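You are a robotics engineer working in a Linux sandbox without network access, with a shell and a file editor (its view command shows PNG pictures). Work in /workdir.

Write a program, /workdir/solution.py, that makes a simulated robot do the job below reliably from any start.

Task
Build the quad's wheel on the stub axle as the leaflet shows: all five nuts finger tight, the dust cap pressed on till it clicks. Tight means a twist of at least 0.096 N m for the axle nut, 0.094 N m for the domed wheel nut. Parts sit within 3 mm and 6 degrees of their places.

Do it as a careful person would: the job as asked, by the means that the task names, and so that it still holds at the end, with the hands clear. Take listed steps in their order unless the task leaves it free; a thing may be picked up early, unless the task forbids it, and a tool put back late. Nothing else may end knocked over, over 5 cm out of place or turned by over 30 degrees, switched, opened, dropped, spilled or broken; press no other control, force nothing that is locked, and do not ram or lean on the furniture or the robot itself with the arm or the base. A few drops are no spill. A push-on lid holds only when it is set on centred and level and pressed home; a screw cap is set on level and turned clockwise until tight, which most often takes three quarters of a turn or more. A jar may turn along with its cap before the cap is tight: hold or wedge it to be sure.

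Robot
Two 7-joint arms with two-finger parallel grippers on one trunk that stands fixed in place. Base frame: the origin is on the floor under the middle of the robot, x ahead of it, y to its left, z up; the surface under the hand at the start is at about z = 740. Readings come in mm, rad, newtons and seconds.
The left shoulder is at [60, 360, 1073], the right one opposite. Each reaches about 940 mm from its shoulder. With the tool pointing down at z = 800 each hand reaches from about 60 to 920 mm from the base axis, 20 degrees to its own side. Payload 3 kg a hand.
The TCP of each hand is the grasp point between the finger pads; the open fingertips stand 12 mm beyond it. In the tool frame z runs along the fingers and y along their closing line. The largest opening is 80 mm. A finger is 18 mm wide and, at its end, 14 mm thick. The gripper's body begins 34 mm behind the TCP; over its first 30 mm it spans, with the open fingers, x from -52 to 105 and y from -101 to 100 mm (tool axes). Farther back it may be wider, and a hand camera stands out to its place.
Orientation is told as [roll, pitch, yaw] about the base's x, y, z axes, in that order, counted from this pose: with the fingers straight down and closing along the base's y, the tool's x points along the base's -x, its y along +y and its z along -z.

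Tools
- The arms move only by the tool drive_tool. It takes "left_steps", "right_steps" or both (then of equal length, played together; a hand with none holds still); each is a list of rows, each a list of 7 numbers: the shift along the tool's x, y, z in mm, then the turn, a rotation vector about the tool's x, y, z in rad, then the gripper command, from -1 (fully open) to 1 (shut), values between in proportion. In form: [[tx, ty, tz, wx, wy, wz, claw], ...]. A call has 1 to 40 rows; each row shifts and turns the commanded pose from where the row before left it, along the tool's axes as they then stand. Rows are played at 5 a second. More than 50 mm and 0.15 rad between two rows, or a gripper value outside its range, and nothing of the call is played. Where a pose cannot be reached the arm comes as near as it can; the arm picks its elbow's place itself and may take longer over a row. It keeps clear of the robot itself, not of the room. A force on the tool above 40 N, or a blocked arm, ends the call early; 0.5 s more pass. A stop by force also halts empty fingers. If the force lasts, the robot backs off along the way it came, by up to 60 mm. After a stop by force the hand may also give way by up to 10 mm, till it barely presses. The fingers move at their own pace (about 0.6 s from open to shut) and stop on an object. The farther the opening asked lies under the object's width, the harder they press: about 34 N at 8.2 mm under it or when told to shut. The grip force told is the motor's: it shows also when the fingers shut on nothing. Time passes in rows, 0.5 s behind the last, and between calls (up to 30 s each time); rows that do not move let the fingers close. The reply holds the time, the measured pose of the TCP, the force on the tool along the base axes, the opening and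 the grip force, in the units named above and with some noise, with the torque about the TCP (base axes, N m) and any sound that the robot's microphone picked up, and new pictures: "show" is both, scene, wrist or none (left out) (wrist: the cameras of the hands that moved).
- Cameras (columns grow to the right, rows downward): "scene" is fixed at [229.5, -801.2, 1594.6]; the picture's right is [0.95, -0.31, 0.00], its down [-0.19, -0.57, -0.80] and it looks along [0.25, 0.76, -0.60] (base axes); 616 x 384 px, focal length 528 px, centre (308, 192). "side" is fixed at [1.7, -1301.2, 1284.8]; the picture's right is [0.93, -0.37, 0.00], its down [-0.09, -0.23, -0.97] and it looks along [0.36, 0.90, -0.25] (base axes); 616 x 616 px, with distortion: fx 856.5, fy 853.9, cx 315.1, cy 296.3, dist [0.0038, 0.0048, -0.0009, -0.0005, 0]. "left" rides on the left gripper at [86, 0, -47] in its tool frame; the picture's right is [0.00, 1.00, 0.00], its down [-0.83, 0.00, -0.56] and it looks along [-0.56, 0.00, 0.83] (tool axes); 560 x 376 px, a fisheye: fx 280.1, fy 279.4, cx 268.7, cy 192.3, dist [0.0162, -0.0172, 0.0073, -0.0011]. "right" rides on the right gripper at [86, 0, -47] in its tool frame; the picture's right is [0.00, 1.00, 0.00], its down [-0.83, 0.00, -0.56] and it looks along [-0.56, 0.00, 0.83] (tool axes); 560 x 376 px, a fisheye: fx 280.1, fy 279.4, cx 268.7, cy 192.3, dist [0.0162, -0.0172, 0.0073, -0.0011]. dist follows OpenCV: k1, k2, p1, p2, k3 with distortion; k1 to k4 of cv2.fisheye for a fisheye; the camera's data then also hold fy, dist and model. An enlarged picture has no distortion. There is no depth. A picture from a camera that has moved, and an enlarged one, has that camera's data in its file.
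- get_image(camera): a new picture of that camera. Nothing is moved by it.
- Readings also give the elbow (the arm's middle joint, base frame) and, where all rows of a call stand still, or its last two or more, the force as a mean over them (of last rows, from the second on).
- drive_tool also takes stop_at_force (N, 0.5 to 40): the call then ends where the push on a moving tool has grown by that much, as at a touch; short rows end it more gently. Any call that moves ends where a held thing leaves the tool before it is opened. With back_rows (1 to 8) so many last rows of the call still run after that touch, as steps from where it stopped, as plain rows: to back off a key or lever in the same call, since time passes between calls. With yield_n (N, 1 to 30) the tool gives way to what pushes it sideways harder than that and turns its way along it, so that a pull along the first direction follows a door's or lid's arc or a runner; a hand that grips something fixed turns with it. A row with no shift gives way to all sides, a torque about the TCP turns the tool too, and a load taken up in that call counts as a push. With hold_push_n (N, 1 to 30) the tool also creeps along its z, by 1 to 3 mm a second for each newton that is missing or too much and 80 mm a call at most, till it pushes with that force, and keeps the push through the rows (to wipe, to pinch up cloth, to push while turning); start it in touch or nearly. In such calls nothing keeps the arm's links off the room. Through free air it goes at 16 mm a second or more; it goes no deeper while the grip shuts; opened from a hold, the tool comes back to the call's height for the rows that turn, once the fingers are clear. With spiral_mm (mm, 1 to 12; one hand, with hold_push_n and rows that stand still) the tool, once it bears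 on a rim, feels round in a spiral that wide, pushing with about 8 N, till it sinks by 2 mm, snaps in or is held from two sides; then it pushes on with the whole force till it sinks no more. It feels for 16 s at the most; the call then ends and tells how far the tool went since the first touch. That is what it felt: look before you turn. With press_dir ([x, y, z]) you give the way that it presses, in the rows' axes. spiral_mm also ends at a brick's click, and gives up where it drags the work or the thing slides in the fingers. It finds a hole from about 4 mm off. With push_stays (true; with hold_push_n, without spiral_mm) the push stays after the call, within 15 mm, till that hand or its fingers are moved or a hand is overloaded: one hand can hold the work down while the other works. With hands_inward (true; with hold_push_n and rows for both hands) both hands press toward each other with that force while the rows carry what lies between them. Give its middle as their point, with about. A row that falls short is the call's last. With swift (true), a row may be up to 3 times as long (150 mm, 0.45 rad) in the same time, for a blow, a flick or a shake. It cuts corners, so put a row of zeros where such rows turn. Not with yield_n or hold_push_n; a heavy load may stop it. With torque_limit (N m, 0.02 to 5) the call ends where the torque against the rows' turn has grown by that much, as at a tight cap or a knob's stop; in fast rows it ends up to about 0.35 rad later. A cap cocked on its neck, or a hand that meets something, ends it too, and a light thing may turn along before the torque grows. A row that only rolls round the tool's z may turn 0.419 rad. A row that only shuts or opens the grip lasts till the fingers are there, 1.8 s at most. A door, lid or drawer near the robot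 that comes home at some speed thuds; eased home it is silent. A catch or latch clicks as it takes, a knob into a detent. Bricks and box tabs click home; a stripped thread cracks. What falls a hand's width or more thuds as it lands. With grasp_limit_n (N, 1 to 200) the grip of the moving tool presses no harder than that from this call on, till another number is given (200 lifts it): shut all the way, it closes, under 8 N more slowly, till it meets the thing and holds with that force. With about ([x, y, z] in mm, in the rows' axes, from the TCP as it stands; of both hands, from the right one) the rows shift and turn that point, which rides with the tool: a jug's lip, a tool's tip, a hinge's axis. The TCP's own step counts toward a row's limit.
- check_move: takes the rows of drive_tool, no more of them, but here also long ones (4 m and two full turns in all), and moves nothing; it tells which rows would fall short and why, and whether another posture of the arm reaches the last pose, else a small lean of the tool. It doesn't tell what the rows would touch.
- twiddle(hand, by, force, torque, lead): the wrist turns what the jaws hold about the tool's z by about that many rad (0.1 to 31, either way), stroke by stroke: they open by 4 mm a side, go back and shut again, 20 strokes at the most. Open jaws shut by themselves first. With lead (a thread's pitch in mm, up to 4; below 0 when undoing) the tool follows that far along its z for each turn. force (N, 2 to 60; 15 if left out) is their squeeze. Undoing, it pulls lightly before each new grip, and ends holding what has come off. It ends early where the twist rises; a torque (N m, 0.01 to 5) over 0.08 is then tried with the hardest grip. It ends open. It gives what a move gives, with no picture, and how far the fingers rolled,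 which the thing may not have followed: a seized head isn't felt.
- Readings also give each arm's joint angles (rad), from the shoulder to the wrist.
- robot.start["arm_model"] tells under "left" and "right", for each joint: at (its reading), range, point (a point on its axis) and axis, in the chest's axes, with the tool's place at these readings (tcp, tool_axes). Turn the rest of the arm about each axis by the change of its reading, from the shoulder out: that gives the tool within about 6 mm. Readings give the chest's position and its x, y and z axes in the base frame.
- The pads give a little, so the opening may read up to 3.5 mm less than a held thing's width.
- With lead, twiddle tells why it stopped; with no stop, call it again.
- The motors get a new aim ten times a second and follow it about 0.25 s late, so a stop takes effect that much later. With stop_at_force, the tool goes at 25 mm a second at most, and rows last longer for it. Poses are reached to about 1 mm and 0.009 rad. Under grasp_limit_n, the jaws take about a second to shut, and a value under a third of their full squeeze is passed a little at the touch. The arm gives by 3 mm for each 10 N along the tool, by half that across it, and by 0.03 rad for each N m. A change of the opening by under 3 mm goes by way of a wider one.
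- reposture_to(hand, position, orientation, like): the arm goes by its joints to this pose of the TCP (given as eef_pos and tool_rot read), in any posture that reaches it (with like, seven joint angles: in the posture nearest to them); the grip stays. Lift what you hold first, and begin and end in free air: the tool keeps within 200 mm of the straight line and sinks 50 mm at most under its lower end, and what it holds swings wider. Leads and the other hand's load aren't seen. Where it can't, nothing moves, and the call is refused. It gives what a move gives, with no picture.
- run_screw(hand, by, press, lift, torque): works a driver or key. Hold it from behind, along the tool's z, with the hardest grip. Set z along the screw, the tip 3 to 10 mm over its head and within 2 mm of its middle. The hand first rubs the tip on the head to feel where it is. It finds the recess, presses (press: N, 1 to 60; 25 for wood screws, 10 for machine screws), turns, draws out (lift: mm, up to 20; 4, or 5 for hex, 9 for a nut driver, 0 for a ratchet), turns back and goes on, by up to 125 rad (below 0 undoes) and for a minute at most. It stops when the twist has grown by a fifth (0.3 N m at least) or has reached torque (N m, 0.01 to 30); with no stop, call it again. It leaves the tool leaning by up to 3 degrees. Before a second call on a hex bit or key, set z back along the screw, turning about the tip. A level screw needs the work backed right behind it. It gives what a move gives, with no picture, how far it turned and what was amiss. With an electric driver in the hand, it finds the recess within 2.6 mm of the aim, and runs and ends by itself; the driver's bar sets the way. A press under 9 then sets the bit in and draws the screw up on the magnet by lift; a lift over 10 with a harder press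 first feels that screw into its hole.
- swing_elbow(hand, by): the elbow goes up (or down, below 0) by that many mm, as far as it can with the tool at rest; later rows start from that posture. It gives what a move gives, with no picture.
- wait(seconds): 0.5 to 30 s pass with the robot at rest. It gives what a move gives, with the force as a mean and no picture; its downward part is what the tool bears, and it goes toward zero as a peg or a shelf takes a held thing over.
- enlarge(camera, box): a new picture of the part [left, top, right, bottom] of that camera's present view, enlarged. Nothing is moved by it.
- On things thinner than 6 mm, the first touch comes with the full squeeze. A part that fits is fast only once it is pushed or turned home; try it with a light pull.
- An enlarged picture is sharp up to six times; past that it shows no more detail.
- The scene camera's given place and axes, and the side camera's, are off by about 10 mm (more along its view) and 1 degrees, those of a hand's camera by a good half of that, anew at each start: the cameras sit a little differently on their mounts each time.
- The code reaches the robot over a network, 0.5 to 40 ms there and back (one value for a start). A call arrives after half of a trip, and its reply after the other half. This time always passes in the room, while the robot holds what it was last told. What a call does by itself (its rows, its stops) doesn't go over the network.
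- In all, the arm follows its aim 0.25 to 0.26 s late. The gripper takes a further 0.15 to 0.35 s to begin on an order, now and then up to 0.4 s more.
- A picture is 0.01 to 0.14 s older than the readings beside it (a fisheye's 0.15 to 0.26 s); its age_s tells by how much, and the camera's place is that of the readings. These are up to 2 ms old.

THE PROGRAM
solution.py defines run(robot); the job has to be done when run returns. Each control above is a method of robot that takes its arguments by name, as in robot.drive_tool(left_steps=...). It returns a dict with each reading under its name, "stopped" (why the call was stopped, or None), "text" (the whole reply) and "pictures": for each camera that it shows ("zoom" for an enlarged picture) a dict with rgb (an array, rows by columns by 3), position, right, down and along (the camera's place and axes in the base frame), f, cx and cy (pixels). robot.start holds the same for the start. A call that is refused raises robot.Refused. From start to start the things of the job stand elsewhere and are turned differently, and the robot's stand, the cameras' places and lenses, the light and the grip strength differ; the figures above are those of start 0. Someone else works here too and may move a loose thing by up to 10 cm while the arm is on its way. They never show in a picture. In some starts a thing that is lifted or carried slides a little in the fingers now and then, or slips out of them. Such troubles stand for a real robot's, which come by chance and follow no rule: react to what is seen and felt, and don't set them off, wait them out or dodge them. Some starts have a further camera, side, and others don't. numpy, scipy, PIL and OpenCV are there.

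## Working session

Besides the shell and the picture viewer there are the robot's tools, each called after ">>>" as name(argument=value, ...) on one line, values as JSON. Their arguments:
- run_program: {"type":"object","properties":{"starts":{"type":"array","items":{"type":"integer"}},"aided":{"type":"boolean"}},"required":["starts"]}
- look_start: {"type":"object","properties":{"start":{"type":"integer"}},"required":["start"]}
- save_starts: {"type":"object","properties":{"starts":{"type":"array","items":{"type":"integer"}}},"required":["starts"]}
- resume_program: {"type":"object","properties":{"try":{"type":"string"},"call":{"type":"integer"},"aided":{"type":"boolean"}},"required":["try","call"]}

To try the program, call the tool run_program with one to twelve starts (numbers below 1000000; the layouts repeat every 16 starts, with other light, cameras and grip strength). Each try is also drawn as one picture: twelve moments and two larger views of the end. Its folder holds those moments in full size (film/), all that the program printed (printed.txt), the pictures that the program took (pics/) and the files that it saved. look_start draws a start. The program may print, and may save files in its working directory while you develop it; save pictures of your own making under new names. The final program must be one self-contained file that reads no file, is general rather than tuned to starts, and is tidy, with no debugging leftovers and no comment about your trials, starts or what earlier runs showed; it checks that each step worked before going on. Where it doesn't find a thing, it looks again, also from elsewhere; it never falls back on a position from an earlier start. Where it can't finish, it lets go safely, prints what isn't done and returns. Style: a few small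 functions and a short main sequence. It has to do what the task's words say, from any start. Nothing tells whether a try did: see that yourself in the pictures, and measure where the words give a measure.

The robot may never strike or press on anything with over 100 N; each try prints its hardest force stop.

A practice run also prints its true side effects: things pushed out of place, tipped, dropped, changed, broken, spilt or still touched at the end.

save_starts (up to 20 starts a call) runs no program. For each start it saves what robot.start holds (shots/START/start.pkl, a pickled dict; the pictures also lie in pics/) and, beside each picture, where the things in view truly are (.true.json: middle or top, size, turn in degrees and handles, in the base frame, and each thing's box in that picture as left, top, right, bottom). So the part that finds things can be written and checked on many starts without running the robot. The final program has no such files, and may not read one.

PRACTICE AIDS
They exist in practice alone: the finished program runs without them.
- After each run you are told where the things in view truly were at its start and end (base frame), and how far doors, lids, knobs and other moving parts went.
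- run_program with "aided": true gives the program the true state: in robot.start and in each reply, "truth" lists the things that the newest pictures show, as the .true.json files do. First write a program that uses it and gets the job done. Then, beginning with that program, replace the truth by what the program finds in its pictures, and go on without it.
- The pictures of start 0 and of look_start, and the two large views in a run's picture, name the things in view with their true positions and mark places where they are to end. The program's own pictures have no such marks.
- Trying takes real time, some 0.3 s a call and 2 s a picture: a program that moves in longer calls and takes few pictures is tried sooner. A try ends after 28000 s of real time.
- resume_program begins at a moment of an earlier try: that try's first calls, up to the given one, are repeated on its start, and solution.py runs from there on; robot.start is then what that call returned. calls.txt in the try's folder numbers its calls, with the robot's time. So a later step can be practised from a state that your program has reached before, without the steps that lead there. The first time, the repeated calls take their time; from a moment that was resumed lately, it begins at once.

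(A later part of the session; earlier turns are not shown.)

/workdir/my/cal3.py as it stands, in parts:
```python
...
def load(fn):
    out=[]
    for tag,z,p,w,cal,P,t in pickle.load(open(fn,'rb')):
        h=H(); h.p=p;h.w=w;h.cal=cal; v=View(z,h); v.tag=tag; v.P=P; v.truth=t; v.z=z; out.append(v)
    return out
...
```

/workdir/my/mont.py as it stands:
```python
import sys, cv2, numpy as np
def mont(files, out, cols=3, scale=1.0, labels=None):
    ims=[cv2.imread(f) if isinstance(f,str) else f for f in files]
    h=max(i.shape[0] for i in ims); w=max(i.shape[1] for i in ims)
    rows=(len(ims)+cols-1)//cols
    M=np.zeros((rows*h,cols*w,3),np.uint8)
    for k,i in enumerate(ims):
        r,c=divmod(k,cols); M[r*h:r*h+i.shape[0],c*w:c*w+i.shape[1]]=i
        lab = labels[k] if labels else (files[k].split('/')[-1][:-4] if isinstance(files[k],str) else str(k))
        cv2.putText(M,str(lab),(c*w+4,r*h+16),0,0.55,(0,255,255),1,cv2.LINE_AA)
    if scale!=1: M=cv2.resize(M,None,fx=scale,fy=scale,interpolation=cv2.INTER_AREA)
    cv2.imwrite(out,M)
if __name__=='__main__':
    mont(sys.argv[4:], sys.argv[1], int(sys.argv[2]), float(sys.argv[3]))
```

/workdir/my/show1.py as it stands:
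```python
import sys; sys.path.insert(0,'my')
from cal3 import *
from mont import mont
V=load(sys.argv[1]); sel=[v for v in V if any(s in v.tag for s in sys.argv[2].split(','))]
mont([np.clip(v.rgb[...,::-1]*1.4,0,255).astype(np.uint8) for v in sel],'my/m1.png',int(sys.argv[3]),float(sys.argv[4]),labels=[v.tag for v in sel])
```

```bash
cd /workdir; d=$(ls -d runs/* | tail -1); echo $d; head -n 22 $d/printed.txt | cut -c1-200; python3 my/show1.py $d/log.pkl a,w,nut 6 0.55
```

```text
runs/010_start0
   locate hub [638.16 244.79 768.     0.08   0.     0.  ] 0.21 0.53
[ 0.1  -0.28 28.  ]
   trim 3 [-0.06  0.13 -0.3 ]
hub gripped t 190.5 p [637.9 245.  817.6] rot [0.004, 0.007, -0.698] F [0.2 0.4 0.8] T [ 0.11 -0.1   0.16] w 11.8 gf 33.8 stops so far: 1, the hardest at 40 N
[1, 0, 0] t 191.4 p [637.9 245.1 817.7] rot [0.0, -0.004, -0.696] F [-0.8  0.4  0.8] T [-0.03  0.19 -0.09] w 11.8 gf 34.1 stops so far: 1, the hardest at 40 N
[([492.0, 210.0, 745.0], -63.0, 0), ([638.0, 245.0, 773.0], 35.0, 0), ([458.0, -332.0, 745.0], -90.0, 0)]
[([492.0, 210.0, 745.0], -63.0, 0), ([638.0, 245.0, 773.0], 35.0, 0)] [([679.0, -39.0, 766.0], 13.0, 0)]
[0, 1, 0] t 192.4 p [637.9 245.1 817.7] rot [-0.002, 0.002, -0.7] F [-0.8 -2.5 -0.7] T [ 0.01 -0.1   0.27] w 11.8 gf 33.7 stops so far: 1, the hardest at 40 N
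[([492.0, 210.0, 745.0], -63.0, 0), ([638.0, 245.0, 773.0], 35.0, 0), ([458.0, -332.0, 745.0], -90.0, 0)]
[([492.0, 210.0, 745.0], -63.0, 0), ([638.0, 245.0, 773.0], 35.0, 0)] [([679.0, -39.0, 766.0], 13.0, 0)]
[-1, 0, 0] t 193.3 p [637.9 245.1 817.6] rot [-0.003, 0.003, -0.701] F [-1.1 -2.2  0. ] T [ 0.05 -0.14  0.18] w 11.8 gf 33.8 stops so far: 1, the hardest at 40 N
[([492.0, 210.0, 745.0], -63.0, 0), ([638.0, 245.0, 773.0], 35.0, 0), ([458.0, -332.0, 745.0], -90.0, 0)]
[([492.0, 210.0, 745.0], -63.0, 0), ([638.0, 245.0, 773.0], 35.0, 0)] [([679.0, -39.0, 766.0], 13.0, 0)]
[0, -1, 0] t 194.2 p [637.9 245.2 817.6] rot [-0.002, -0.003, -0.705] F [-0.6  0.3  0.9] T [ 0.12 -0.07  0.3 ] w 11.8 gf 34.3 stops so far: 1, the hardest at 40 N
[([492.0, 210.0, 745.0], -63.0, 0), ([638.0, 245.0, 773.0], 35.0, 0), ([458.0, -332.0, 745.0], -90.0, 0)]
[([492.0, 210.0, 745.0], -63.0, 0), ([638.0, 245.0, 773.0], 35.0, 0)] [([679.0, -39.0, 766.0], 13.0, 0)]
[0, 0, 0] t 195.9 p [637.9 245.1 817.7] rot [0.004, 0.0, -0.703] F [ 0.3 -0.2 -3.4] T [-0.08  0.16  0.  ] w 11.8 gf 34.1 stops so far: 1, the hardest at 40 N
[([492.0, 210.0, 745.0], -63.0, 0), ([638.0, 245.0, 773.0], 35.0, 0), ([458.0, -332.0, 745.0], -90.0, 0)]
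[([492.0, 210.0, 745.0], -63.0, 0), ([638.0, 245.0, 773.0], 35.0, 0)] [([679.0, -39.0, 766.0], 13.0, 0)]
   locate hub [639.4  245.21 768.     0.57   0.     0.  ] 0.18 0.63
[ 1.34  0.14 28.  ]
   trim 7 [-0.1 -0.1 -1. ]
```

View /workdir/my/m1.png

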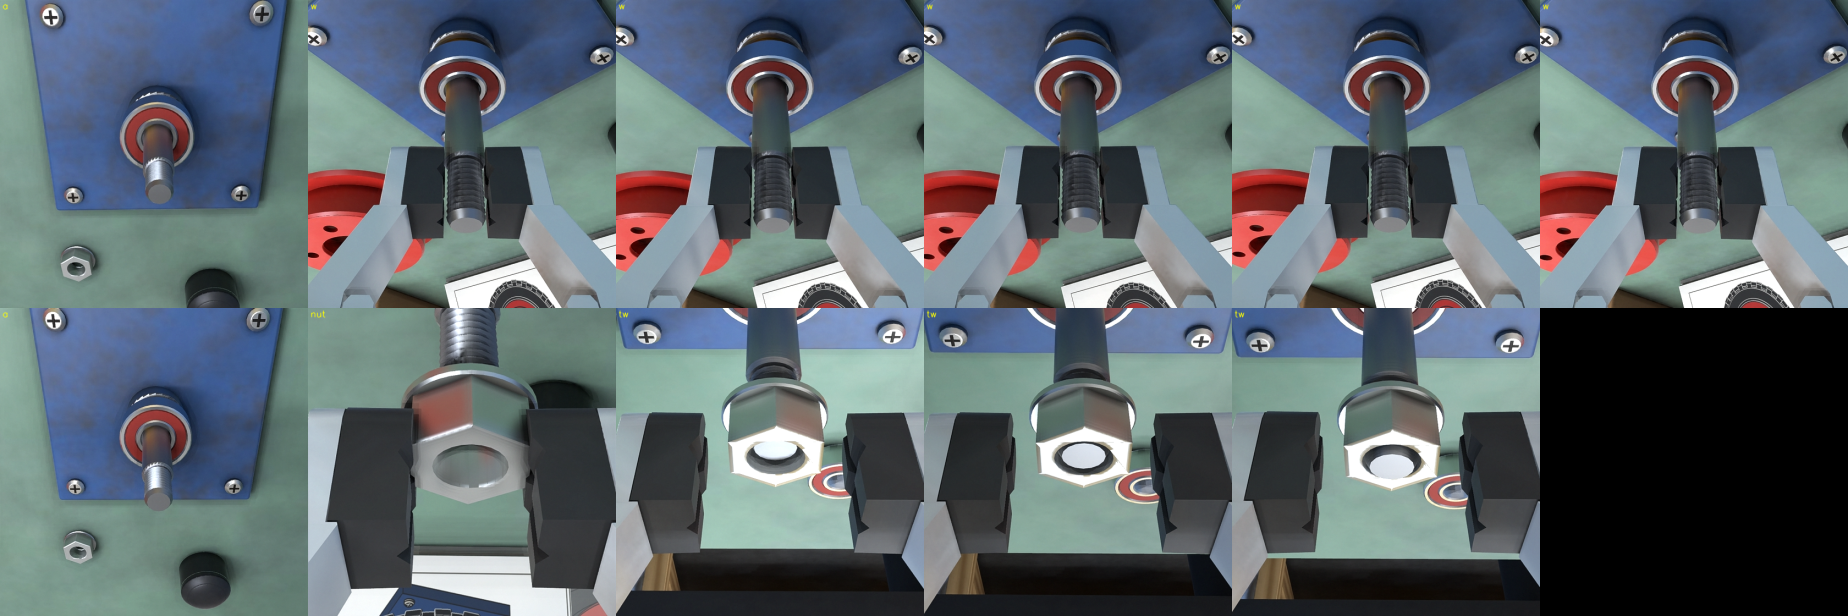

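```bash
cd /workdir; ls; ls my runs; cat my/core1.py
```

```text
my
pics
runs
shots
solution.py
start0
my:
cal0.py
cal1.py
cal2.py
cal3.pkl
cal3.py
cal4.py
cal5.py
cal_full.npy
cal_s0.npy
core1.py
geo.py
geo2.py
geo3.py
lib0.py
m1.png
m2.png
mont.py
show1.py
steps1.py
t1.py
t2.py
t3.py
t4.py
t5.py
t6.py
t7.py
vis0.py

runs:
002_start0
003_start0
004_start0
005_start0
006_start0
007_start0
008_start0
009_start0
010_start0
import numpy as np, cv2, pickle
from scipy.optimize import least_squares
from scipy.spatial.transform import Rotation as Rot
np.set_printoptions(precision=2,suppress=True,linewidth=170)
DOWN = np.diag([-1.0, 1.0, -1.0]); UP=np.array([0,0,1.])
MOUNT=np.array([86,0,-47.]); CAM=np.array([[0,1,0],[-0.8265,0,-0.5629],[-0.5629,0,0.8265]]).T
TIP=12.0
def rotv(v): return Rot.from_rotvec(v).as_matrix()
def ori(yaw=0.0, pitch=0.0, roll=0.0):
    return Rot.from_euler("xyz", [roll, pitch, yaw]).as_matrix() @ DOWN
def extra(r):
    return " | ".join(l for l in r["text"].split("\n") if not l.startswith(("left_","right_","t:","chest","left joints","right joints")))
def tr(r, name):
    return [(t["centre"],t["yaw"],t["tilt"]) for t in r.get("truth", []) if name in t["name"]]
class View:
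    def __init__(s, z, hand):
        s.rgb=z['rgb']; s.f=z['f']; s.c=np.array([z['cx'],z['cy']])
        s.R=Rot.from_matrix(np.array([z['right'],z['down'],z['along']]).T@CAM.T).as_matrix(); s.p=hand.p.copy(); s.w=hand.w; s.R=rotv(hand.bias)@s.R
        s.img=cv2.GaussianBlur(np.log(s.rgb.astype(np.float32)+25),(0,0),0.8); s.cal=hand.cal
    def pose(s,cal=None):
        cal=s.cal if cal is None else cal
        return s.p+s.R@(MOUNT+cal[:3]), s.R@CAM@rotv(cal[3:]/1000)
    def proj(s,P,cal=None):
        C,M=s.pose(cal); v=(P-C)@M
        return s.c+s.f*v[...,:2]/v[...,2:]
    def ortho(s,P,half,res):
        g=np.arange(-half,half+1e-6,res); X,Y=np.meshgrid(P[0]+g,P[1]+g,indexing='ij')
        u=s.proj(np.stack([X,Y,np.full_like(X,P[2])],-1)).astype(np.float32)
        return cv2.remap(s.rgb,u[...,0],u[...,1],cv2.INTER_LINEAR)
    def edges(s,P,T,reach):
        u=s.proj(P); t=s.proj(P+0.1*T)-u; n=np.stack([t[:,1],-t[:,0]],1); n/=np.linalg.norm(n,axis=1)[:,None]
        k=np.arange(-reach-1,reach+1.01,0.5); g=(u[:,None]+k[None,:,None]*n[:,None]).astype(np.float32)
        prof=cv2.remap(s.img,g[...,0],g[...,1],cv2.INTER_LINEAR,borderMode=cv2.BORDER_REPLICATE)
        d=np.linalg.norm(prof[:,2:]-prof[:,:-2],axis=2); k=k[1:-1]
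        i=np.argmax(d[:,1:-1],1)+1; r=np.arange(len(u)); a,b,c=d[r,i-1],d[r,i],d[r,i+1]
        off=k[i]+0.25*np.clip((a-c)/(a-2*b+c-1e-9),-2,2)
        ok=(b>=a)&(b>=c)&(b>0.03)&(u>2).all(1)&(u<np.array(s.rgb.shape[1::-1])-3).all(1)
        return u+off[:,None]*n, n, ok
    def cross(v,P,half=12,res=0.2):
        o=v.ortho(P,half,res).astype(np.float32).sum(2)
        g=np.arange(-3,3.01,res); X,Y=np.meshgrid(g,g,indexing='ij')
        t=1-(((abs(X)<0.5)&(abs(Y)<2.6))|((abs(Y)<0.5)&(abs(X)<2.6))).astype(np.float32)
        t=cv2.GaussianBlur(t,(0,0),1.2)
        s=cv2.matchTemplate(o,t,cv2.TM_CCOEFF_NORMED); i,j=np.unravel_index(s[1:-1,1:-1].argmax(),(s.shape[0]-2,s.shape[1]-2)); i+=1;j+=1
        sub=lambda a,b,c:0.5*(a-c)/(a-2*b+c-1e-9)
        d=np.array([i+sub(*s[i-1:i+2,j]),j+sub(*s[i,j-1:j+2])])*res-half+3
        return v.proj(np.array([P[0]+d[0],P[1]+d[1],P[2]])), s[i,j]
class Hand:
    def __init__(s, robot, side):
        s.robot, s.side, s.claw, s.cal, s.log = robot, side, -1.0, np.zeros(6), []
        s.take(robot.start); s.bias=np.zeros(3)
        s.claw = 1.0 if s.gf>5 else float(np.clip(1-s.w/40,-1,1))
    def take(s, r):
        s.r = r
        s.p = np.array(r[s.side+"_eef_pos"], float)
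        s.R = Rot.from_euler("xyz", r[s.side+"_tool_rot"]).as_matrix() @ DOWN
        s.F = np.array(r[s.side+"_ft_force"]); s.T = np.array(r[s.side+"_wrist_torque"])
        s.w = r[s.side+"_width"]; s.gf = r[s.side+"_gripper_force"]; s.q = np.array(r[s.side+"_joint angles"])
        return r
    def drive(s, rows, **k):
        return s.take(s.robot.drive_tool(**{s.side+"_steps": [[float(x) for x in r] for r in rows]}, **k))
    def rows(s, p, R=None, step=40, turn=0.14):
        R = s.R if R is None else R
        rv = Rot.from_matrix(s.R.T @ R).as_rotvec(); d = np.array(p, float)-s.p
        n = max(1, int(np.ceil(max(np.linalg.norm(d)/step, np.linalg.norm(rv)/turn))))
        out=[]; C=s.R
        for i in range(n):
            out.append([*(C.T@d/n), *(rv/n), s.claw]); C = C @ rotv(rv/n)
        return out
    def move(s, p, R=None, step=40, turn=0.14, settle=1, **k):
        rows = s.rows(p, R, step, turn) + [[0]*6+[s.claw]]*settle
        for i in range(0, len(rows), 40):
            r = s.drive(rows[i:i+40], **k)
            if r["stopped"]: print("   STOP", r["stopped"][:150]); break
        return r
    def trim(s,p,R,tol=0.45,n=8):
        p=np.array(p,float)
        for i in range(n):
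            e=p-s.p
            if np.hypot(e[0],e[1])<tol and abs(e[2])<1.5*tol and Rot.from_matrix(s.R.T@R).magnitude()<0.01: break
            s.move(s.p+0.8*e,R,settle=1)
        print("   trim",i,s.p-p)
    def down(s,d,force=5,step=2,**k):
        return s.move(s.p-[0,0,d],step=step,stop_at_force=force,settle=0,**k)
    def grip(s, width, **k):
        s.claw = float(np.clip(1-width/40, -1, 1))
        return s.drive([[0]*6+[s.claw]]*2, **k)
    def pix(s, P):
        v = (np.array(P)-s.p-s.R@(MOUNT+s.cal[:3])) @ s.R@CAM
        r = np.hypot(v[0], v[1]); th = np.arctan2(r, v[2])
        return np.array([268.7, 192.3]) + 280*th*v[:2]/max(r,1e-9), np.linalg.norm(v)
    def look(s, P, radius, tag=""):
        u,d = s.pix(P); half=max(45,280*radius/d)
        box=[int(max(0,u[0]-half)), int(max(0,u[1]-half)), int(min(560,u[0]+half)), int(min(376,u[1]+half))]
        r=s.robot.enlarge(camera=s.side, box=box); s.truth=r
        z=r["pictures"]["zoom"]; s.log.append((tag,z,s.p.copy(),s.w,s.cal.copy(),np.array(P),r.get("truth")))
        return View(z,s)
    def aim(s, P, dist, yaw=0, pitch=0):
        R = ori(yaw, pitch)
        return s.move(np.array(P) - R @ (MOUNT + dist*CAM[:,2]), R, settle=2)
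    def show(s, tag=""):
        print(tag, "t", s.r["t"], "p", s.p, "rot", s.r[s.side+"_tool_rot"], "F", s.F, "T", s.T, "w", s.w, "gf", s.gf, extra(s.r)[:400])
def screws(x):
    return np.array([[x[0]+88/2**.5*np.cos(a+x[3]),x[1]+88/2**.5*np.sin(a+x[3]),x[2]] for a in np.pi/4+np.pi/2*np.arange(4)])
def calibrate(H,c0):
    V=[]
    for yaw,pitch,d in ((0,0,230),(1.3,0.25,220),(0,0.5,230),(-1.4,0.0,230),(0,-0.3,260)):
        H.aim([*c0,770],d,yaw,pitch); V.append(H.look([*c0,760],85,"plate"))
    x=np.r_[np.zeros(6),c0[0],c0[1],753,0]
    for it in range(3):
        S=screws(x[6:])
        O=[(k,j,*v.cross(S[j],14 if it==0 else 5)) for k,v in enumerate(V) for j in range(4)]
        O=[o for o in O if o[3]>0.55]
        def res(x): 
            S=screws(x[6:]); return np.concatenate([V[k].proj(S[j],x[:6])-u for k,j,u,_ in O]+[x[:6]/np.r_[5,5,5,9,9,9]*0.4])
        x=least_squares(res,x,loss='cauchy',f_scale=0.7).x
        for v in V: v.cal=x[:6]
    H.cal=x[:6]; print("cal",list(np.round(x,2)),res(x).std(),len(O))
    return np.r_[x[6:8],x[8]-13.3]
def ring(r,z,n=40,at=(0,0),facing=0):
    a=np.linspace(0,2*np.pi,n,endpoint=False); c,s=np.cos(a),np.sin(a)
    return np.stack([at[0]+r*c,at[1]+r*s,0*a+z,-s,c,0*a,facing*c,facing*s,0*a],1)
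def four(r,z): return np.vstack([ring(r,z,16,33.0*np.array(d)) for d in ((1,0),(0,1),(-1,0),(0,-1))])
def hexagon(af,z,facing=0):
    out=[]
    for a in np.arange(6)*np.pi/3:
        c,s=np.cos(a),np.sin(a)
        out+=[[af/2*c-t*s,af/2*s+t*c,z,-s,c,0,facing*c,facing*s,0] for t in np.linspace(-0.24,0.24,7)*af]
    return np.array(out)
M=dict(collar=[ring(11,7.4),ring(6.4,7.4),ring(11,0.1,facing=1)],
 bearing=[ring(13.45,9.75),ring(8.9,9.75),ring(15.9,9.7),ring(15.8,0.2,facing=1)],
 tube=[ring(8.95,19.6),ring(6.45,19.6),ring(8.9,0.3,facing=1)],
 anut=[hexagon(17,10),ring(5.33,10),ring(10.45,1.8,facing=1)],
 dnut=[ring(3,28,24),hexagon(13,22,1),hexagon(13,0,1)],
 cap=[ring(11.9,25.6),ring(15.9,21),ring(15.9,0.3,facing=1)],
 hub=[ring(42.7,35,60),ring(16.3,44.5),ring(20.8,44.5),four(3,53.1)],
 disc=[ring(21.45,22.2),ring(50.8,20.7,facing=1),four(4.65,22.2),ring(63.8,0.2,facing=1)],
 dish=[ring(64,22,60),ring(49.45,22),ring(21.2,1),four(4.5,1.5)],
 tyre=[ring(51.7,45.4,80),ring(51.7,11.4,80,facing=-1)])
M={k:np.vstack(v) for k,v in M.items()}
SYM=dict(anut=np.pi/3,dnut=np.pi/3,hub=np.pi/2,disc=np.pi/2,dish=np.pi/2)
def place(m,x):
    R=rotv([x[4],x[5],0])@rotv([0,0,x[3]]); return x[:3]+m[:,:3]@R.T, m[:,3:6]@R.T, m[:,6:]@R.T
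def visible(v,m,x):
    P,T,N=place(m,x); C=v.pose()[0]; d=C-P; d/=np.linalg.norm(d,axis=1)[:,None]
    ok=((N*d).sum(1)>0.15)|(abs(N).sum(1)==0)
    Q=((P-v.p)@v.R)[:,None]+np.arange(0,50,1.)[None,:,None]*(d@v.R)[:,None]
    y=abs(Q[...,1])-v.w/2
    hid=((abs(Q[...,0])<10)&(y>-0.5)&(y<15+np.clip(-Q[...,2]-5,0,20)*0.6)&(Q[...,2]<13)).any(1)
    return m[ok&~hid]
def fit(v,name,x,free=(0,1,3),reach=2.0,m0=None):
    x=np.array(x,float); free=[i for i in free if i!=3 or name in SYM]
    for mm in (reach,reach/2,0.6,0.4,0.3):
        m=visible(v,M[name] if m0 is None else m0,x); px=max(1.5,np.round(mm*v.f/np.linalg.norm(x[:3]-v.pose()[0])))
        u,n,ok=v.edges(*place(m,x)[:2],px)
        def res(d):
            y=x.copy(); y[free]+=d
            return np.r_[((v.proj(place(m,y)[0])-u)*n).sum(1)[ok],0.01*d]
        d=least_squares(res,np.zeros(len(free)),loss='cauchy',f_scale=px/4).x; x[free]+=d
    return x, ok.mean(), np.median(abs(res(d)))
def locate(v,name,P,free=(0,1,3),yaw=None,reach=2.0):
    yaws=[yaw] if yaw is not None else np.arange(0,SYM[name],0.1) if name in SYM else [0]
    out=max((fit(v,name,[*P,a,0,0],free,reach) for a in yaws),key=lambda o:o[1])
    print("   locate",name,out[0],round(out[1],2),round(out[2],2)); return out[0]
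```

```bash
cd /workdir; cat my/steps1.py; cat my/cal3.py; cat my/show1.py; cat my/mont.py; ls my/t*.py
```

```text
def pick(L,name,xy,tipz,width,yaw=0,T=740,turn=None,shut=0,off=0):
    L.move([*L.p[:2],max(L.p[2],890)])
    L.grip(width+16)
    L.move([*xy,max(L.p[2],890)],ori(yaw))
    L.move([*xy,T+tipz+TIP+55],ori(yaw),settle=2)
    x=locate(L.look([*xy,T+10],width/2+25,name),name,[*xy,T])
    if name in SYM:
        a=x[3]+turn; yaw+=(a-yaw+SYM[name]/2)%SYM[name]-SYM[name]/2
    R=ori(yaw); p=np.array([*x[:2],T+tipz+TIP])
    L.move(p+[0,0,20],R); L.move(p+[0,0,3],R,step=10); L.trim(p,R)
    L.grip(shut); L.show("gripped")
    L.move(L.p+[0,0,15],step=8); L.move([*L.p[:2],890],settle=2); L.show("lifted")
    y=locate(L.look(L.p-[0,0,10],width/2+15,name+"_held"),name,L.p-[0,0,tipz+TIP],free=(0,1,2,3),yaw=x[3])
    print("   in hand",(y[:3]-L.p)@L.R, tr(L.truth,NAMES[name]), L.p)
    return (y[:3]-L.p)@L.R
NAMES=dict(collar="collar",bearing="bearing",tube="tube",hub="hub",anut="axle nut",dnut="domed",cap="cap",disc="rim",dish="rim",tyre="tyre")
def thread(L,name,A,held,entry,end,width,yaw=0):
    R=ori(yaw); p=A+[0,0,entry]-R@held
    L.move([*p[:2],max(L.p[2],p[2]+10)],R); L.move(p+[0,0,2],R,step=20); L.trim(p,R)
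    L.down(entry-end,force=6); L.show("down"); print("   bottom at",(L.p+L.R@held)-A)
    L.grip(width+8); L.show("opened")
    L.move([*L.p[:2],890],step=20,settle=2)
    L.look(A+[0,0,45],55,name+"_on"); print("   now",tr(L.truth,NAMES[name]))

def setup(robot):
    L = Hand(robot, "left"); Rr = Hand(robot, "right")
    L.cal=np.array([-3.22,-2.05,3.41,-2.19,-8.2,5.03]); L.bias=np.array([0.00185,0,0])
    return L,Rr,np.array([638.06,245.07,740])
import sys; sys.path.insert(0,'my')
from core1 import *
class H: bias=np.array([0.00185,0,0])
def load(fn):
    out=[]
    for tag,z,p,w,cal,P,t in pickle.load(open(fn,'rb')):
        h=H(); h.p=p;h.w=w;h.cal=cal; v=View(z,h); v.tag=tag; v.P=P; v.truth=t; v.z=z; out.append(v)
    return out
def solve(V,O,sp=0.1,sr=0.5,spx=0.2,x0=None):
    n=len(V)
    def res(x):
        S=screws(x[6:10]); e=x[10:].reshape(n,6)
        return np.concatenate([((V[k].proj(S[js],x[:6]+e[k]*np.r_[sp,sp,sp,sr,sr,sr])-us)/spx).ravel() for k,(js,us) in enumerate(O)]+[x[:6]/np.r_[5,5,5,9,9,9],x[10:]])
    s=least_squares(res,np.r_[np.zeros(6),638,245,753,0,np.zeros(6*n)] if x0 is None else np.r_[x0,np.zeros(6*n)],loss='soft_l1',f_scale=2)
    return s
def obs(V,x):
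    O=[]
    for v in V:
        v.cal=x[:6]; o=[(j,*v.cross(screws(x[6:10])[j],5)) for j in range(4)]; o=[a for a in o if a[2]>0.7]
        O.append(([a[0] for a in o],np.array([a[1] for a in o])))
    return O
if __name__=='__main__':
    V=load('runs/008_start0/log.pkl'); x=np.array([-0.3,-2.7,-1.2,-2,-5,3,638.3,244.8,753.2,0])
    O=obs(V,x); print([len(o[0]) for o in O])
    s=solve(V,O,x0=x); x=s.x[:10]; print(x); e=s.x[10:].reshape(-1,6); print('nuis std',e.std(0),'px',s.fun[:sum(2*len(o[0]) for o in O)].std())
    print(np.sqrt(np.diag(np.linalg.inv(s.jac.T@s.jac)))[:10])
    s=solve(V,O,x0=x,sp=0.3,sr=2); print(s.x[:10]); e=s.x[10:].reshape(-1,6); print('nuis std',e.std(0)*np.r_[.3,.3,.3,2,2,2],'px',s.fun[:sum(2*len(o[0]) for o in O)].std())
    pickle.dump((x,O),open('my/cal3.pkl','wb'))
    for v in V: v.cal=x[:6]
    for v in V[:12]:
        y,ok,m=fit(v,'tip',[x[6],x[7],825.5,0,0,0],(0,1),1.0,ring(4,0,32)); print(y[:2]-x[6:8],ok,m)
import sys; sys.path.insert(0,'my')
from cal3 import *
from mont import mont
V=load(sys.argv[1]); sel=[v for v in V if any(s in v.tag for s in sys.argv[2].split(','))]
mont([np.clip(v.rgb[...,::-1]*1.4,0,255).astype(np.uint8) for v in sel],'my/m1.png',int(sys.argv[3]),float(sys.argv[4]),labels=[v.tag for v in sel])
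import sys, cv2, numpy as np
def mont(files, out, cols=3, scale=1.0, labels=None):
    ims=[cv2.imread(f) if isinstance(f,str) else f for f in files]
    h=max(i.shape[0] for i in ims); w=max(i.shape[1] for i in ims)
    rows=(len(ims)+cols-1)//cols
    M=np.zeros((rows*h,cols*w,3),np.uint8)
    for k,i in enumerate(ims):
        r,c=divmod(k,cols); M[r*h:r*h+i.shape[0],c*w:c*w+i.shape[1]]=i
        lab = labels[k] if labels else (files[k].split('/')[-1][:-4] if isinstance(files[k],str) else str(k))
        cv2.putText(M,str(lab),(c*w+4,r*h+16),0,0.55,(0,255,255),1,cv2.LINE_AA)
    if scale!=1: M=cv2.resize(M,None,fx=scale,fy=scale,interpolation=cv2.INTER_AREA)
    cv2.imwrite(out,M)
if __name__=='__main__':
    mont(sys.argv[4:], sys.argv[1], int(sys.argv[2]), float(sys.argv[3]))
my/t1.py
my/t2.py
my/t3.py
my/t4.py
my/t5.py
my/t6.py
my/t7.py
```

```bash
cd /workdir; cat my/t5.py; echo ------; cat my/t6.py; echo -----; cat my/t7.py; ls shots/0 shots/0/pics; ls runs/010_start0; cat runs/010_start0/printed.txt | cut -c1-300 | tail -30
```

```text
def run(robot):
    L = Hand(robot, "left"); Rr = Hand(robot, "right")
    Rr.move([500,-300,1050], ori())
    c=[638,245]
    for yaw in (0,1.4,0.7,-0.8,-1.6,-2.5):
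        for pitch,roll,d in ((0,0,215),(0.55,0,220),(0.2,0.45,230),(0.2,-0.45,230),(-0.4,0,270),(0.1,0,360)):
            R=ori(yaw,pitch,roll); p=np.array([*c,770])-R@(MOUNT+d*CAM[:,2])
            L.move(p,R,settle=3); L.look([*c,770],95,"plate"); print(yaw,pitch,roll,d,L.p-p,extra(L.r)[:80])
    pickle.dump(L.log,open("log.pkl","wb"))
------
def run(robot):
    L,Rr,A=setup(robot)
    try:
        R=ori(np.radians(13)); Rr.grip(58); Rr.move([741,-82,900],R); Rr.move([741,-82,792],R,step=15); Rr.trim([741,-82,789],R); Rr.grip(0); Rr.show("hub R")
        Rr.move([741,-82,810],R,step=10); Rr.move([680,-40,810],R,step=15); Rr.down(25); Rr.show("set"); Rr.grip(58); Rr.move([680,-40,950],R); Rr.move([500,-300,1050], ori())
        h=pick(L,"collar",(431,367),1.5,22); thread(L,"collar",A,h,87,41,22)
        h=pick(L,"bearing",(528,333),1.5,32); thread(L,"bearing",A,h,87,41,32)
        h=pick(L,"tube",(490,541),13,18,yaw=1.0); thread(L,"tube",A,h,87,37,18)
        L.move([500,300,950],ori())
        h=pick(L,"hub",(680,-40),37,42,yaw=0,turn=np.pi/4); thread(L,"hub",A,h,87,26,42)
        h=pick(L,"bearing",(492,210),5,32); thread(L,"bearing",A,h,87,66,32)
        h=pick(L,"anut",(734,197),5.5,17,turn=0)
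        R=ori(); p=A+[0,0,87]-R@h
        L.move([*p[:2],890],R); L.move(p+[0,0,2],R,step=20); L.trim(p,R)
        L.down(12,force=4,step=1); L.show("down"); print("   bottom at",(L.p+L.R@h)-A)
    finally:
        pickle.dump(L.log,open("log.pkl","wb"))
-----
def run(robot):
    L,Rr,A=setup(robot)
    try:
        v=L.look(A+[0,0,60],55,"a"); x=locate(v,"hub",A+[0,0,28]); print(x[:3]-A)
        R=ori(x[3]-np.pi/4); L.grip(54); L.move(A+[0,0,100],R); L.trim(A+[0,0,78],R); L.grip(0); L.show("hub gripped")
        for d in ([1,0,0],[0,1,0],[-1,0,0],[0,-1,0],[0,0,0]):
            L.move(A+[0,0,78]+d,R); L.show(str(d)); print(tr(L.r,"bearing"))
            L.look(A+[0,0,60],40,"w"); print(tr(L.truth,"wheel bearing"),tr(L.truth,"hub"))
        L.grip(54); L.move(A+[0,0,150],ori(),settle=2)
        v=L.look(A+[0,0,60],55,"a"); x=locate(v,"hub",A+[0,0,28]); print(x[:3]-A)
        L.grip(32); L.move([734,197,890],ori(0.2)); L.move([734,197,765],ori(0.2),step=15,stop_at_force=8); L.trim([734,197,757.5],ori(0.2)); L.grip(0); L.show("nut")
        h=np.array([0,0,L.p[2]-740])
        L.move(L.p+[0,0,100],step=20)
        R=ori(); p=A+[0,0,87]-R@h
        L.move([*p[:2],890],R); L.move(p+[0,0,2],R,step=20); L.trim(p,R); L.look(L.p-[0,0,10],20,"nut")
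        L.down(12,force=4,step=1); L.show("down"); print("   bottom at",(L.p+L.R@h)-A)
        for i in range(3):
            L.take(robot.twiddle(hand="left",by=6.28,lead=1.5,torque=0.15)); L.show("tw"); L.look(L.p-[0,0,10],25,"tw"); print(tr(L.truth,"axle nut"),tr(L.truth,"hub"))
    finally:
        pickle.dump(L.log,open("log.pkl","wb"))
shots/0:
pics
start.pkl

shots/0/pics:
000_left.json
000_left.png
000_left.true.json
000_right.json
000_right.png
000_right.true.json
000_scene.json
000_scene.png
000_scene.true.json
000_side.json
000_side.png
000_side.true.json
calls.txt
film
film.png
log.pkl
pics
printed.txt
solution.py
hub gripped t 190.5 p [637.9 245.  817.6] rot [0.004, 0.007, -0.698] F [0.2 0.4 0.8] T [ 0.11 -0.1   0.16] w 11.8 gf 33.8 stops so far: 1, the hardest at 40 N
[1, 0, 0] t 191.4 p [637.9 245.1 817.7] rot [0.0, -0.004, -0.696] F [-0.8  0.4  0.8] T [-0.03  0.19 -0.09] w 11.8 gf 34.1 stops so far: 1, the hardest at 40 N
[([492.0, 210.0, 745.0], -63.0, 0), ([638.0, 245.0, 773.0], 35.0, 0), ([458.0, -332.0, 745.0], -90.0, 0)]
[([492.0, 210.0, 745.0], -63.0, 0), ([638.0, 245.0, 773.0], 35.0, 0)] [([679.0, -39.0, 766.0], 13.0, 0)]
[0, 1, 0] t 192.4 p [637.9 245.1 817.7] rot [-0.002, 0.002, -0.7] F [-0.8 -2.5 -0.7] T [ 0.01 -0.1   0.27] w 11.8 gf 33.7 stops so far: 1, the hardest at 40 N
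[([492.0, 210.0, 745.0], -63.0, 0), ([638.0, 245.0, 773.0], 35.0, 0), ([458.0, -332.0, 745.0], -90.0, 0)]
[([492.0, 210.0, 745.0], -63.0, 0), ([638.0, 245.0, 773.0], 35.0, 0)] [([679.0, -39.0, 766.0], 13.0, 0)]
[-1, 0, 0] t 193.3 p [637.9 245.1 817.6] rot [-0.003, 0.003, -0.701] F [-1.1 -2.2  0. ] T [ 0.05 -0.14  0.18] w 11.8 gf 33.8 stops so far: 1, the hardest at 40 N
[([492.0, 210.0, 745.0], -63.0, 0), ([638.0, 245.0, 773.0], 35.0, 0), ([458.0, -332.0, 745.0], -90.0, 0)]
[([492.0, 210.0, 745.0], -63.0, 0), ([638.0, 245.0, 773.0], 35.0, 0)] [([679.0, -39.0, 766.0], 13.0, 0)]
[0, -1, 0] t 194.2 p [637.9 245.2 817.6] rot [-0.002, -0.003, -0.705] F [-0.6  0.3  0.9] T [ 0.12 -0.07  0.3 ] w 11.8 gf 34.3 stops so far: 1, the hardest at 40 N
[([492.0, 210.0, 745.0], -63.0, 0), ([638.0, 245.0, 773.0], 35.0, 0), ([458.0, -332.0, 745.0], -90.0, 0)]
[([492.0, 210.0, 745.0], -63.0, 0), ([638.0, 245.0, 773.0], 35.0, 0)] [([679.0, -39.0, 766.0], 13.0, 0)]
[0, 0, 0] t 195.9 p [637.9 245.1 817.7] rot [0.004, 0.0, -0.703] F [ 0.3 -0.2 -3.4] T [-0.08  0.16  0.  ] w 11.8 gf 34.1 stops so far: 1, the hardest at 40 N
[([492.0, 210.0, 745.0], -63.0, 0), ([638.0, 245.0, 773.0], 35.0, 0), ([458.0, -332.0, 745.0], -90.0, 0)]
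[([492.0, 210.0, 745.0], -63.0, 0), ([638.0, 245.0, 773.0], 35.0, 0)] [([679.0, -39.0, 766.0], 13.0, 0)]
   locate hub [639.4  245.21 768.     0.57   0.     0.  ] 0.18 0.63
[ 1.34  0.14 28.  ]
   trim 7 [-0.1 -0.1 -1. ]
nut t 219.0 p [733.8 196.9 756.4] rot [-0.008, -0.002, 0.208] F [0.7 0.2 0.2] T [ 0.03 -0.02  0.  ] w 16.1 gf 34.1 stops so far: 1, the hardest at 40 N
   trim 4 [-0.16 -0.37 -0.2 ]
   STOP stopped in row 11 (left hand): the force on the tool changed by as much as was asked; the commanded pose now lies on the row's line, as far along as t
down t 229.6 p [638.1 244.9 834.2] rot [0.0, -0.004, 0.004] F [ 2.8 -1.5  0. ] T [-0.02 -0.03 -0.04] w 16.0 gf 33.4 stops so far: 1, the hardest at 40 N | stopped in row 11 (left hand): the force on the tool changed by as much as was asked; the commanded pose now lies on the row's line, as far along
   bottom at [ 0.11 -0.17 77.8 ]
tw t 248.6 p [637.7 245.  832.5] rot [-0.002, 0.0, -3.141] F [ 0.5  0.2 -1.4] T [-0.01  0.    0.01] w 26.5 gf 0.2 stops so far: 1, the hardest at 40 N | fingers rolled: 6.283 | strokes: 3
[([638.0, 245.0, 821.0], -90.0, 0)] [([679.0, -39.0, 766.0], 13.0, 0)]
tw t 276.9 p [637.5 244.8 830.8] rot [-0.002, 0.004, -3.134] F [0.2 0.4 0.1] T [ 0.   -0.02 -0.01] w 26.7 gf 0.0 stops so far: 1, the hardest at 40 N | fingers rolled: 6.283 | strokes: 3
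[([638.0, 245.0, 820.0], -90.0, 0)] [([679.0, -39.0, 766.0], 13.0, 0)]
tw t 305.2 p [638.1 245.  828.9] rot [-0.002, 0.007, -3.138] F [-0.9  0.  -0.4] T [0.01 0.01 0.04] w 26.8 gf 0.0 stops so far: 1, the hardest at 40 N | fingers rolled: 6.283 | strokes: 3
[([638.0, 245.0, 818.0], -90.0, 0)] [([679.0, -39.0, 766.0], 13.0, 0)]
```

View /workdir/start0/pics/000_scene.png

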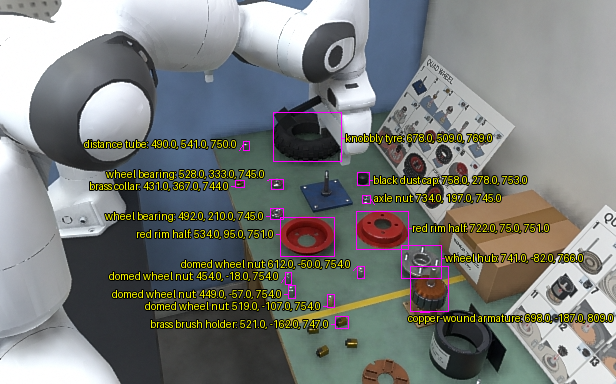

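View /workdir/start0/pics/000_left.png

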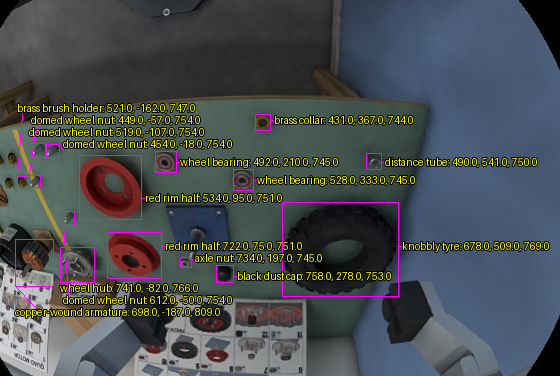

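```bash
cd /workdir; python3 -c "
import pickle,numpy as np
np.set_printoptions(precision=3,suppress=True)
s=pickle.load(open('shots/0/start.pkl','rb'))
print(s.keys())
m=s['arm_model']
for side in ('left','right'):
    print(side, {k:v for k,v in m[side].items() if k!='joints'} if isinstance(m[side],dict) else '')
    for j in m[side]['joints']: print(j)
"
python3 - <<'E'
import json,glob
for s in range(16):
    T={}
    for f in glob.glob(f'/workdir/shots/{s}/pics/*.true.json'):
        d=json.load(open(f)); d=d if isinstance(d,list) else d.get('things',d)
        for t in d: T[(t['name'],tuple(t.get('centre',t.get('top',[0]))))]=t
    print(s,'; '.join(f"{n.split()[-1] if 'nut' not in n else n[0]+'nut'} {int(c[0])},{int(c[1])}" for n,c in sorted(T)))
E
```

```text
dict_keys(['stopped', 'text', 't', 'left_eef_pos', 'left_tool_rot', 'left_ft_force', 'left_wrist_torque', 'left_width', 'left_gripper_force', 'left_joint angles', 'left_elbow', 'right_eef_pos', 'right_tool_rot', 'right_ft_force', 'right_wrist_torque', 'right_width', 'right_gripper_force', 'right_joint angles', 'right_elbow', 'chest position', 'chest axes', 'pictures', 'arm_model'])
left {'at': [-0.05358, -0.76323, -0.01065, 2.72236, -0.00785, 1.18246, -0.05829], 'range': [[-2.86234, 2.86234], [-1.72788, 1.72788], [-2.86234, 2.86234], [0.10472, 3.03687], [-2.86234, 2.86234], [-0.57596, 3.12414], [-3.64774, 2.07694]], 'point': [[60.0, 360.0, 0.0], [60.0, 360.0, 0.0], [-158.1, 348.3, 228.3], [-98.7, 352.4, 285.4], [287.3, 375.5, 216.3], [287.3, 375.5, 216.3], [375.2, 380.7, 109.3]], 'axis': [[0.0, 0.0, -1.0], [-0.0536, 0.9986, 0.0], [0.6903, 0.0371, -0.7226], [-0.0613, 0.9981, -0.0073], [-0.924, -0.0539, 0.3786], [-0.0583, 0.9983, 0.0], [0.0, 0.0, 1.0]], 'slides': [False, False, False, False, False, False, False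], 'tcp': [375.2, 380.7, 9.3], 'tool_axes': [[-1.0, 0.0, 0.0], [0.0, 1.0, 0.0], [0.0, 0.0, -1.0]]}
0 anut 734,197; cap 758,278; holder 521,-162; collar 431,367; armature 698,-187; tube 490,541; dnut 449,-57; dnut 454,-18; dnut 519,-107; dnut 612,-50; tyre 678,509; half 534,95; half 722,75; bearing 492,210; bearing 528,333; hub 741,-82
1 
2 anut 543,176; cap 760,-98; holder 461,-162; holder 521,-162; collar 766,240; tube 461,354; dnut 442,104; dnut 553,214; dnut 660,-61; dnut 751,177; tyre 671,468; half 573,62; half 732,60; bearing 472,191; bearing 508,245; hub 517,-77
3 anut 569,396; cap 702,77; holder 571,-266; collar 536,207; armature 748,-237; tube 527,268; dnut 495,42; dnut 511,125; dnut 577,150; dnut 707,-154; tyre 736,382; half 659,-37; half 826,77; bearing 513,410; bearing 578,-157; hub 803,-133
4 anut 532,275; cap 589,259; holder 571,-212; collar 571,336; armature 748,-237; tube 486,205; dnut 490,-57; dnut 502,-96; dnut 560,-41; dnut 583,215; tyre 737,424; half 564,52; half 774,44; bearing 759,272; bearing 813,190; hub 779,-124
5 anut 589,208; cap 549,318; holder 571,-216; collar 521,23; armature 748,-187; tube 526,242; dnut 552,-94; dnut 657,-164; dnut 785,157; dnut 842,-46; tyre 725,507; half 627,97; half 793,65; bearing 515,439; bearing 607,-12; hub 696,-90
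6 
7 anut 782,173; cap 595,-47; holder 571,-162; collar 498,347; armature 748,-187; tube 557,470; dnut 519,66; dnut 600,-99; dnut 790,217; dnut 845,-123; tyre 727,445; half 618,90; half 786,77; bearing 500,164; bearing 569,323; hub 688,-77
8 anut 662,184; cap 606,226; holder 621,-162; collar 632,-51; armature 798,-187; tube 891,300; dnut 541,33; dnut 558,116; dnut 618,170; dnut 673,-42; tyre 698,463; half 685,49; half 843,65; bearing 686,-104; bearing 899,176; hub 818,-66
9 
10 anut 745,302; cap 491,380; holder 521,-112; collar 531,285; armature 698,-137; tube 586,-50; dnut 455,122; dnut 564,40; dnut 614,95; dnut 652,104; tyre 554,573; half 546,191; half 743,115; bearing 496,-34; bearing 685,378; hub 673,-10
11 anut 528,295; cap 527,136; holder 621,-162; collar 842,232; armature 798,-187; tube 831,176; dnut 539,-105; dnut 578,-119; dnut 731,358; dnut 791,-114; tyre 739,500; half 637,126; half 831,50; bearing 572,-5; bearing 584,247; hub 684,-63
12 
13 anut 624,323; cap 532,85; holder 511,-211; holder 571,-212; collar 665,320; tube 660,109; dnut 547,139; dnut 608,96; dnut 643,61; dnut 650,-172; tyre 699,465; half 788,7; half 794,209; bearing 598,-53; bearing 671,-2; hub 747,-125
14 
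15 anut 595,56; cap 636,-62; holder 621,-162; collar 587,379; armature 798,-187; tube 660,260; dnut 536,98; dnut 563,167; dnut 592,0; dnut 877,205; tyre 767,440; half 700,99; half 843,65; bearing 593,209; bearing 716,-17; hub 815,-76Traceback (most recent call last):
  File "<string>", line 9, in <module>
    for j in m[side]['joints']: print(j)
             ~~~~~~~^^^^^^^^^^
KeyError: 'joints'
```

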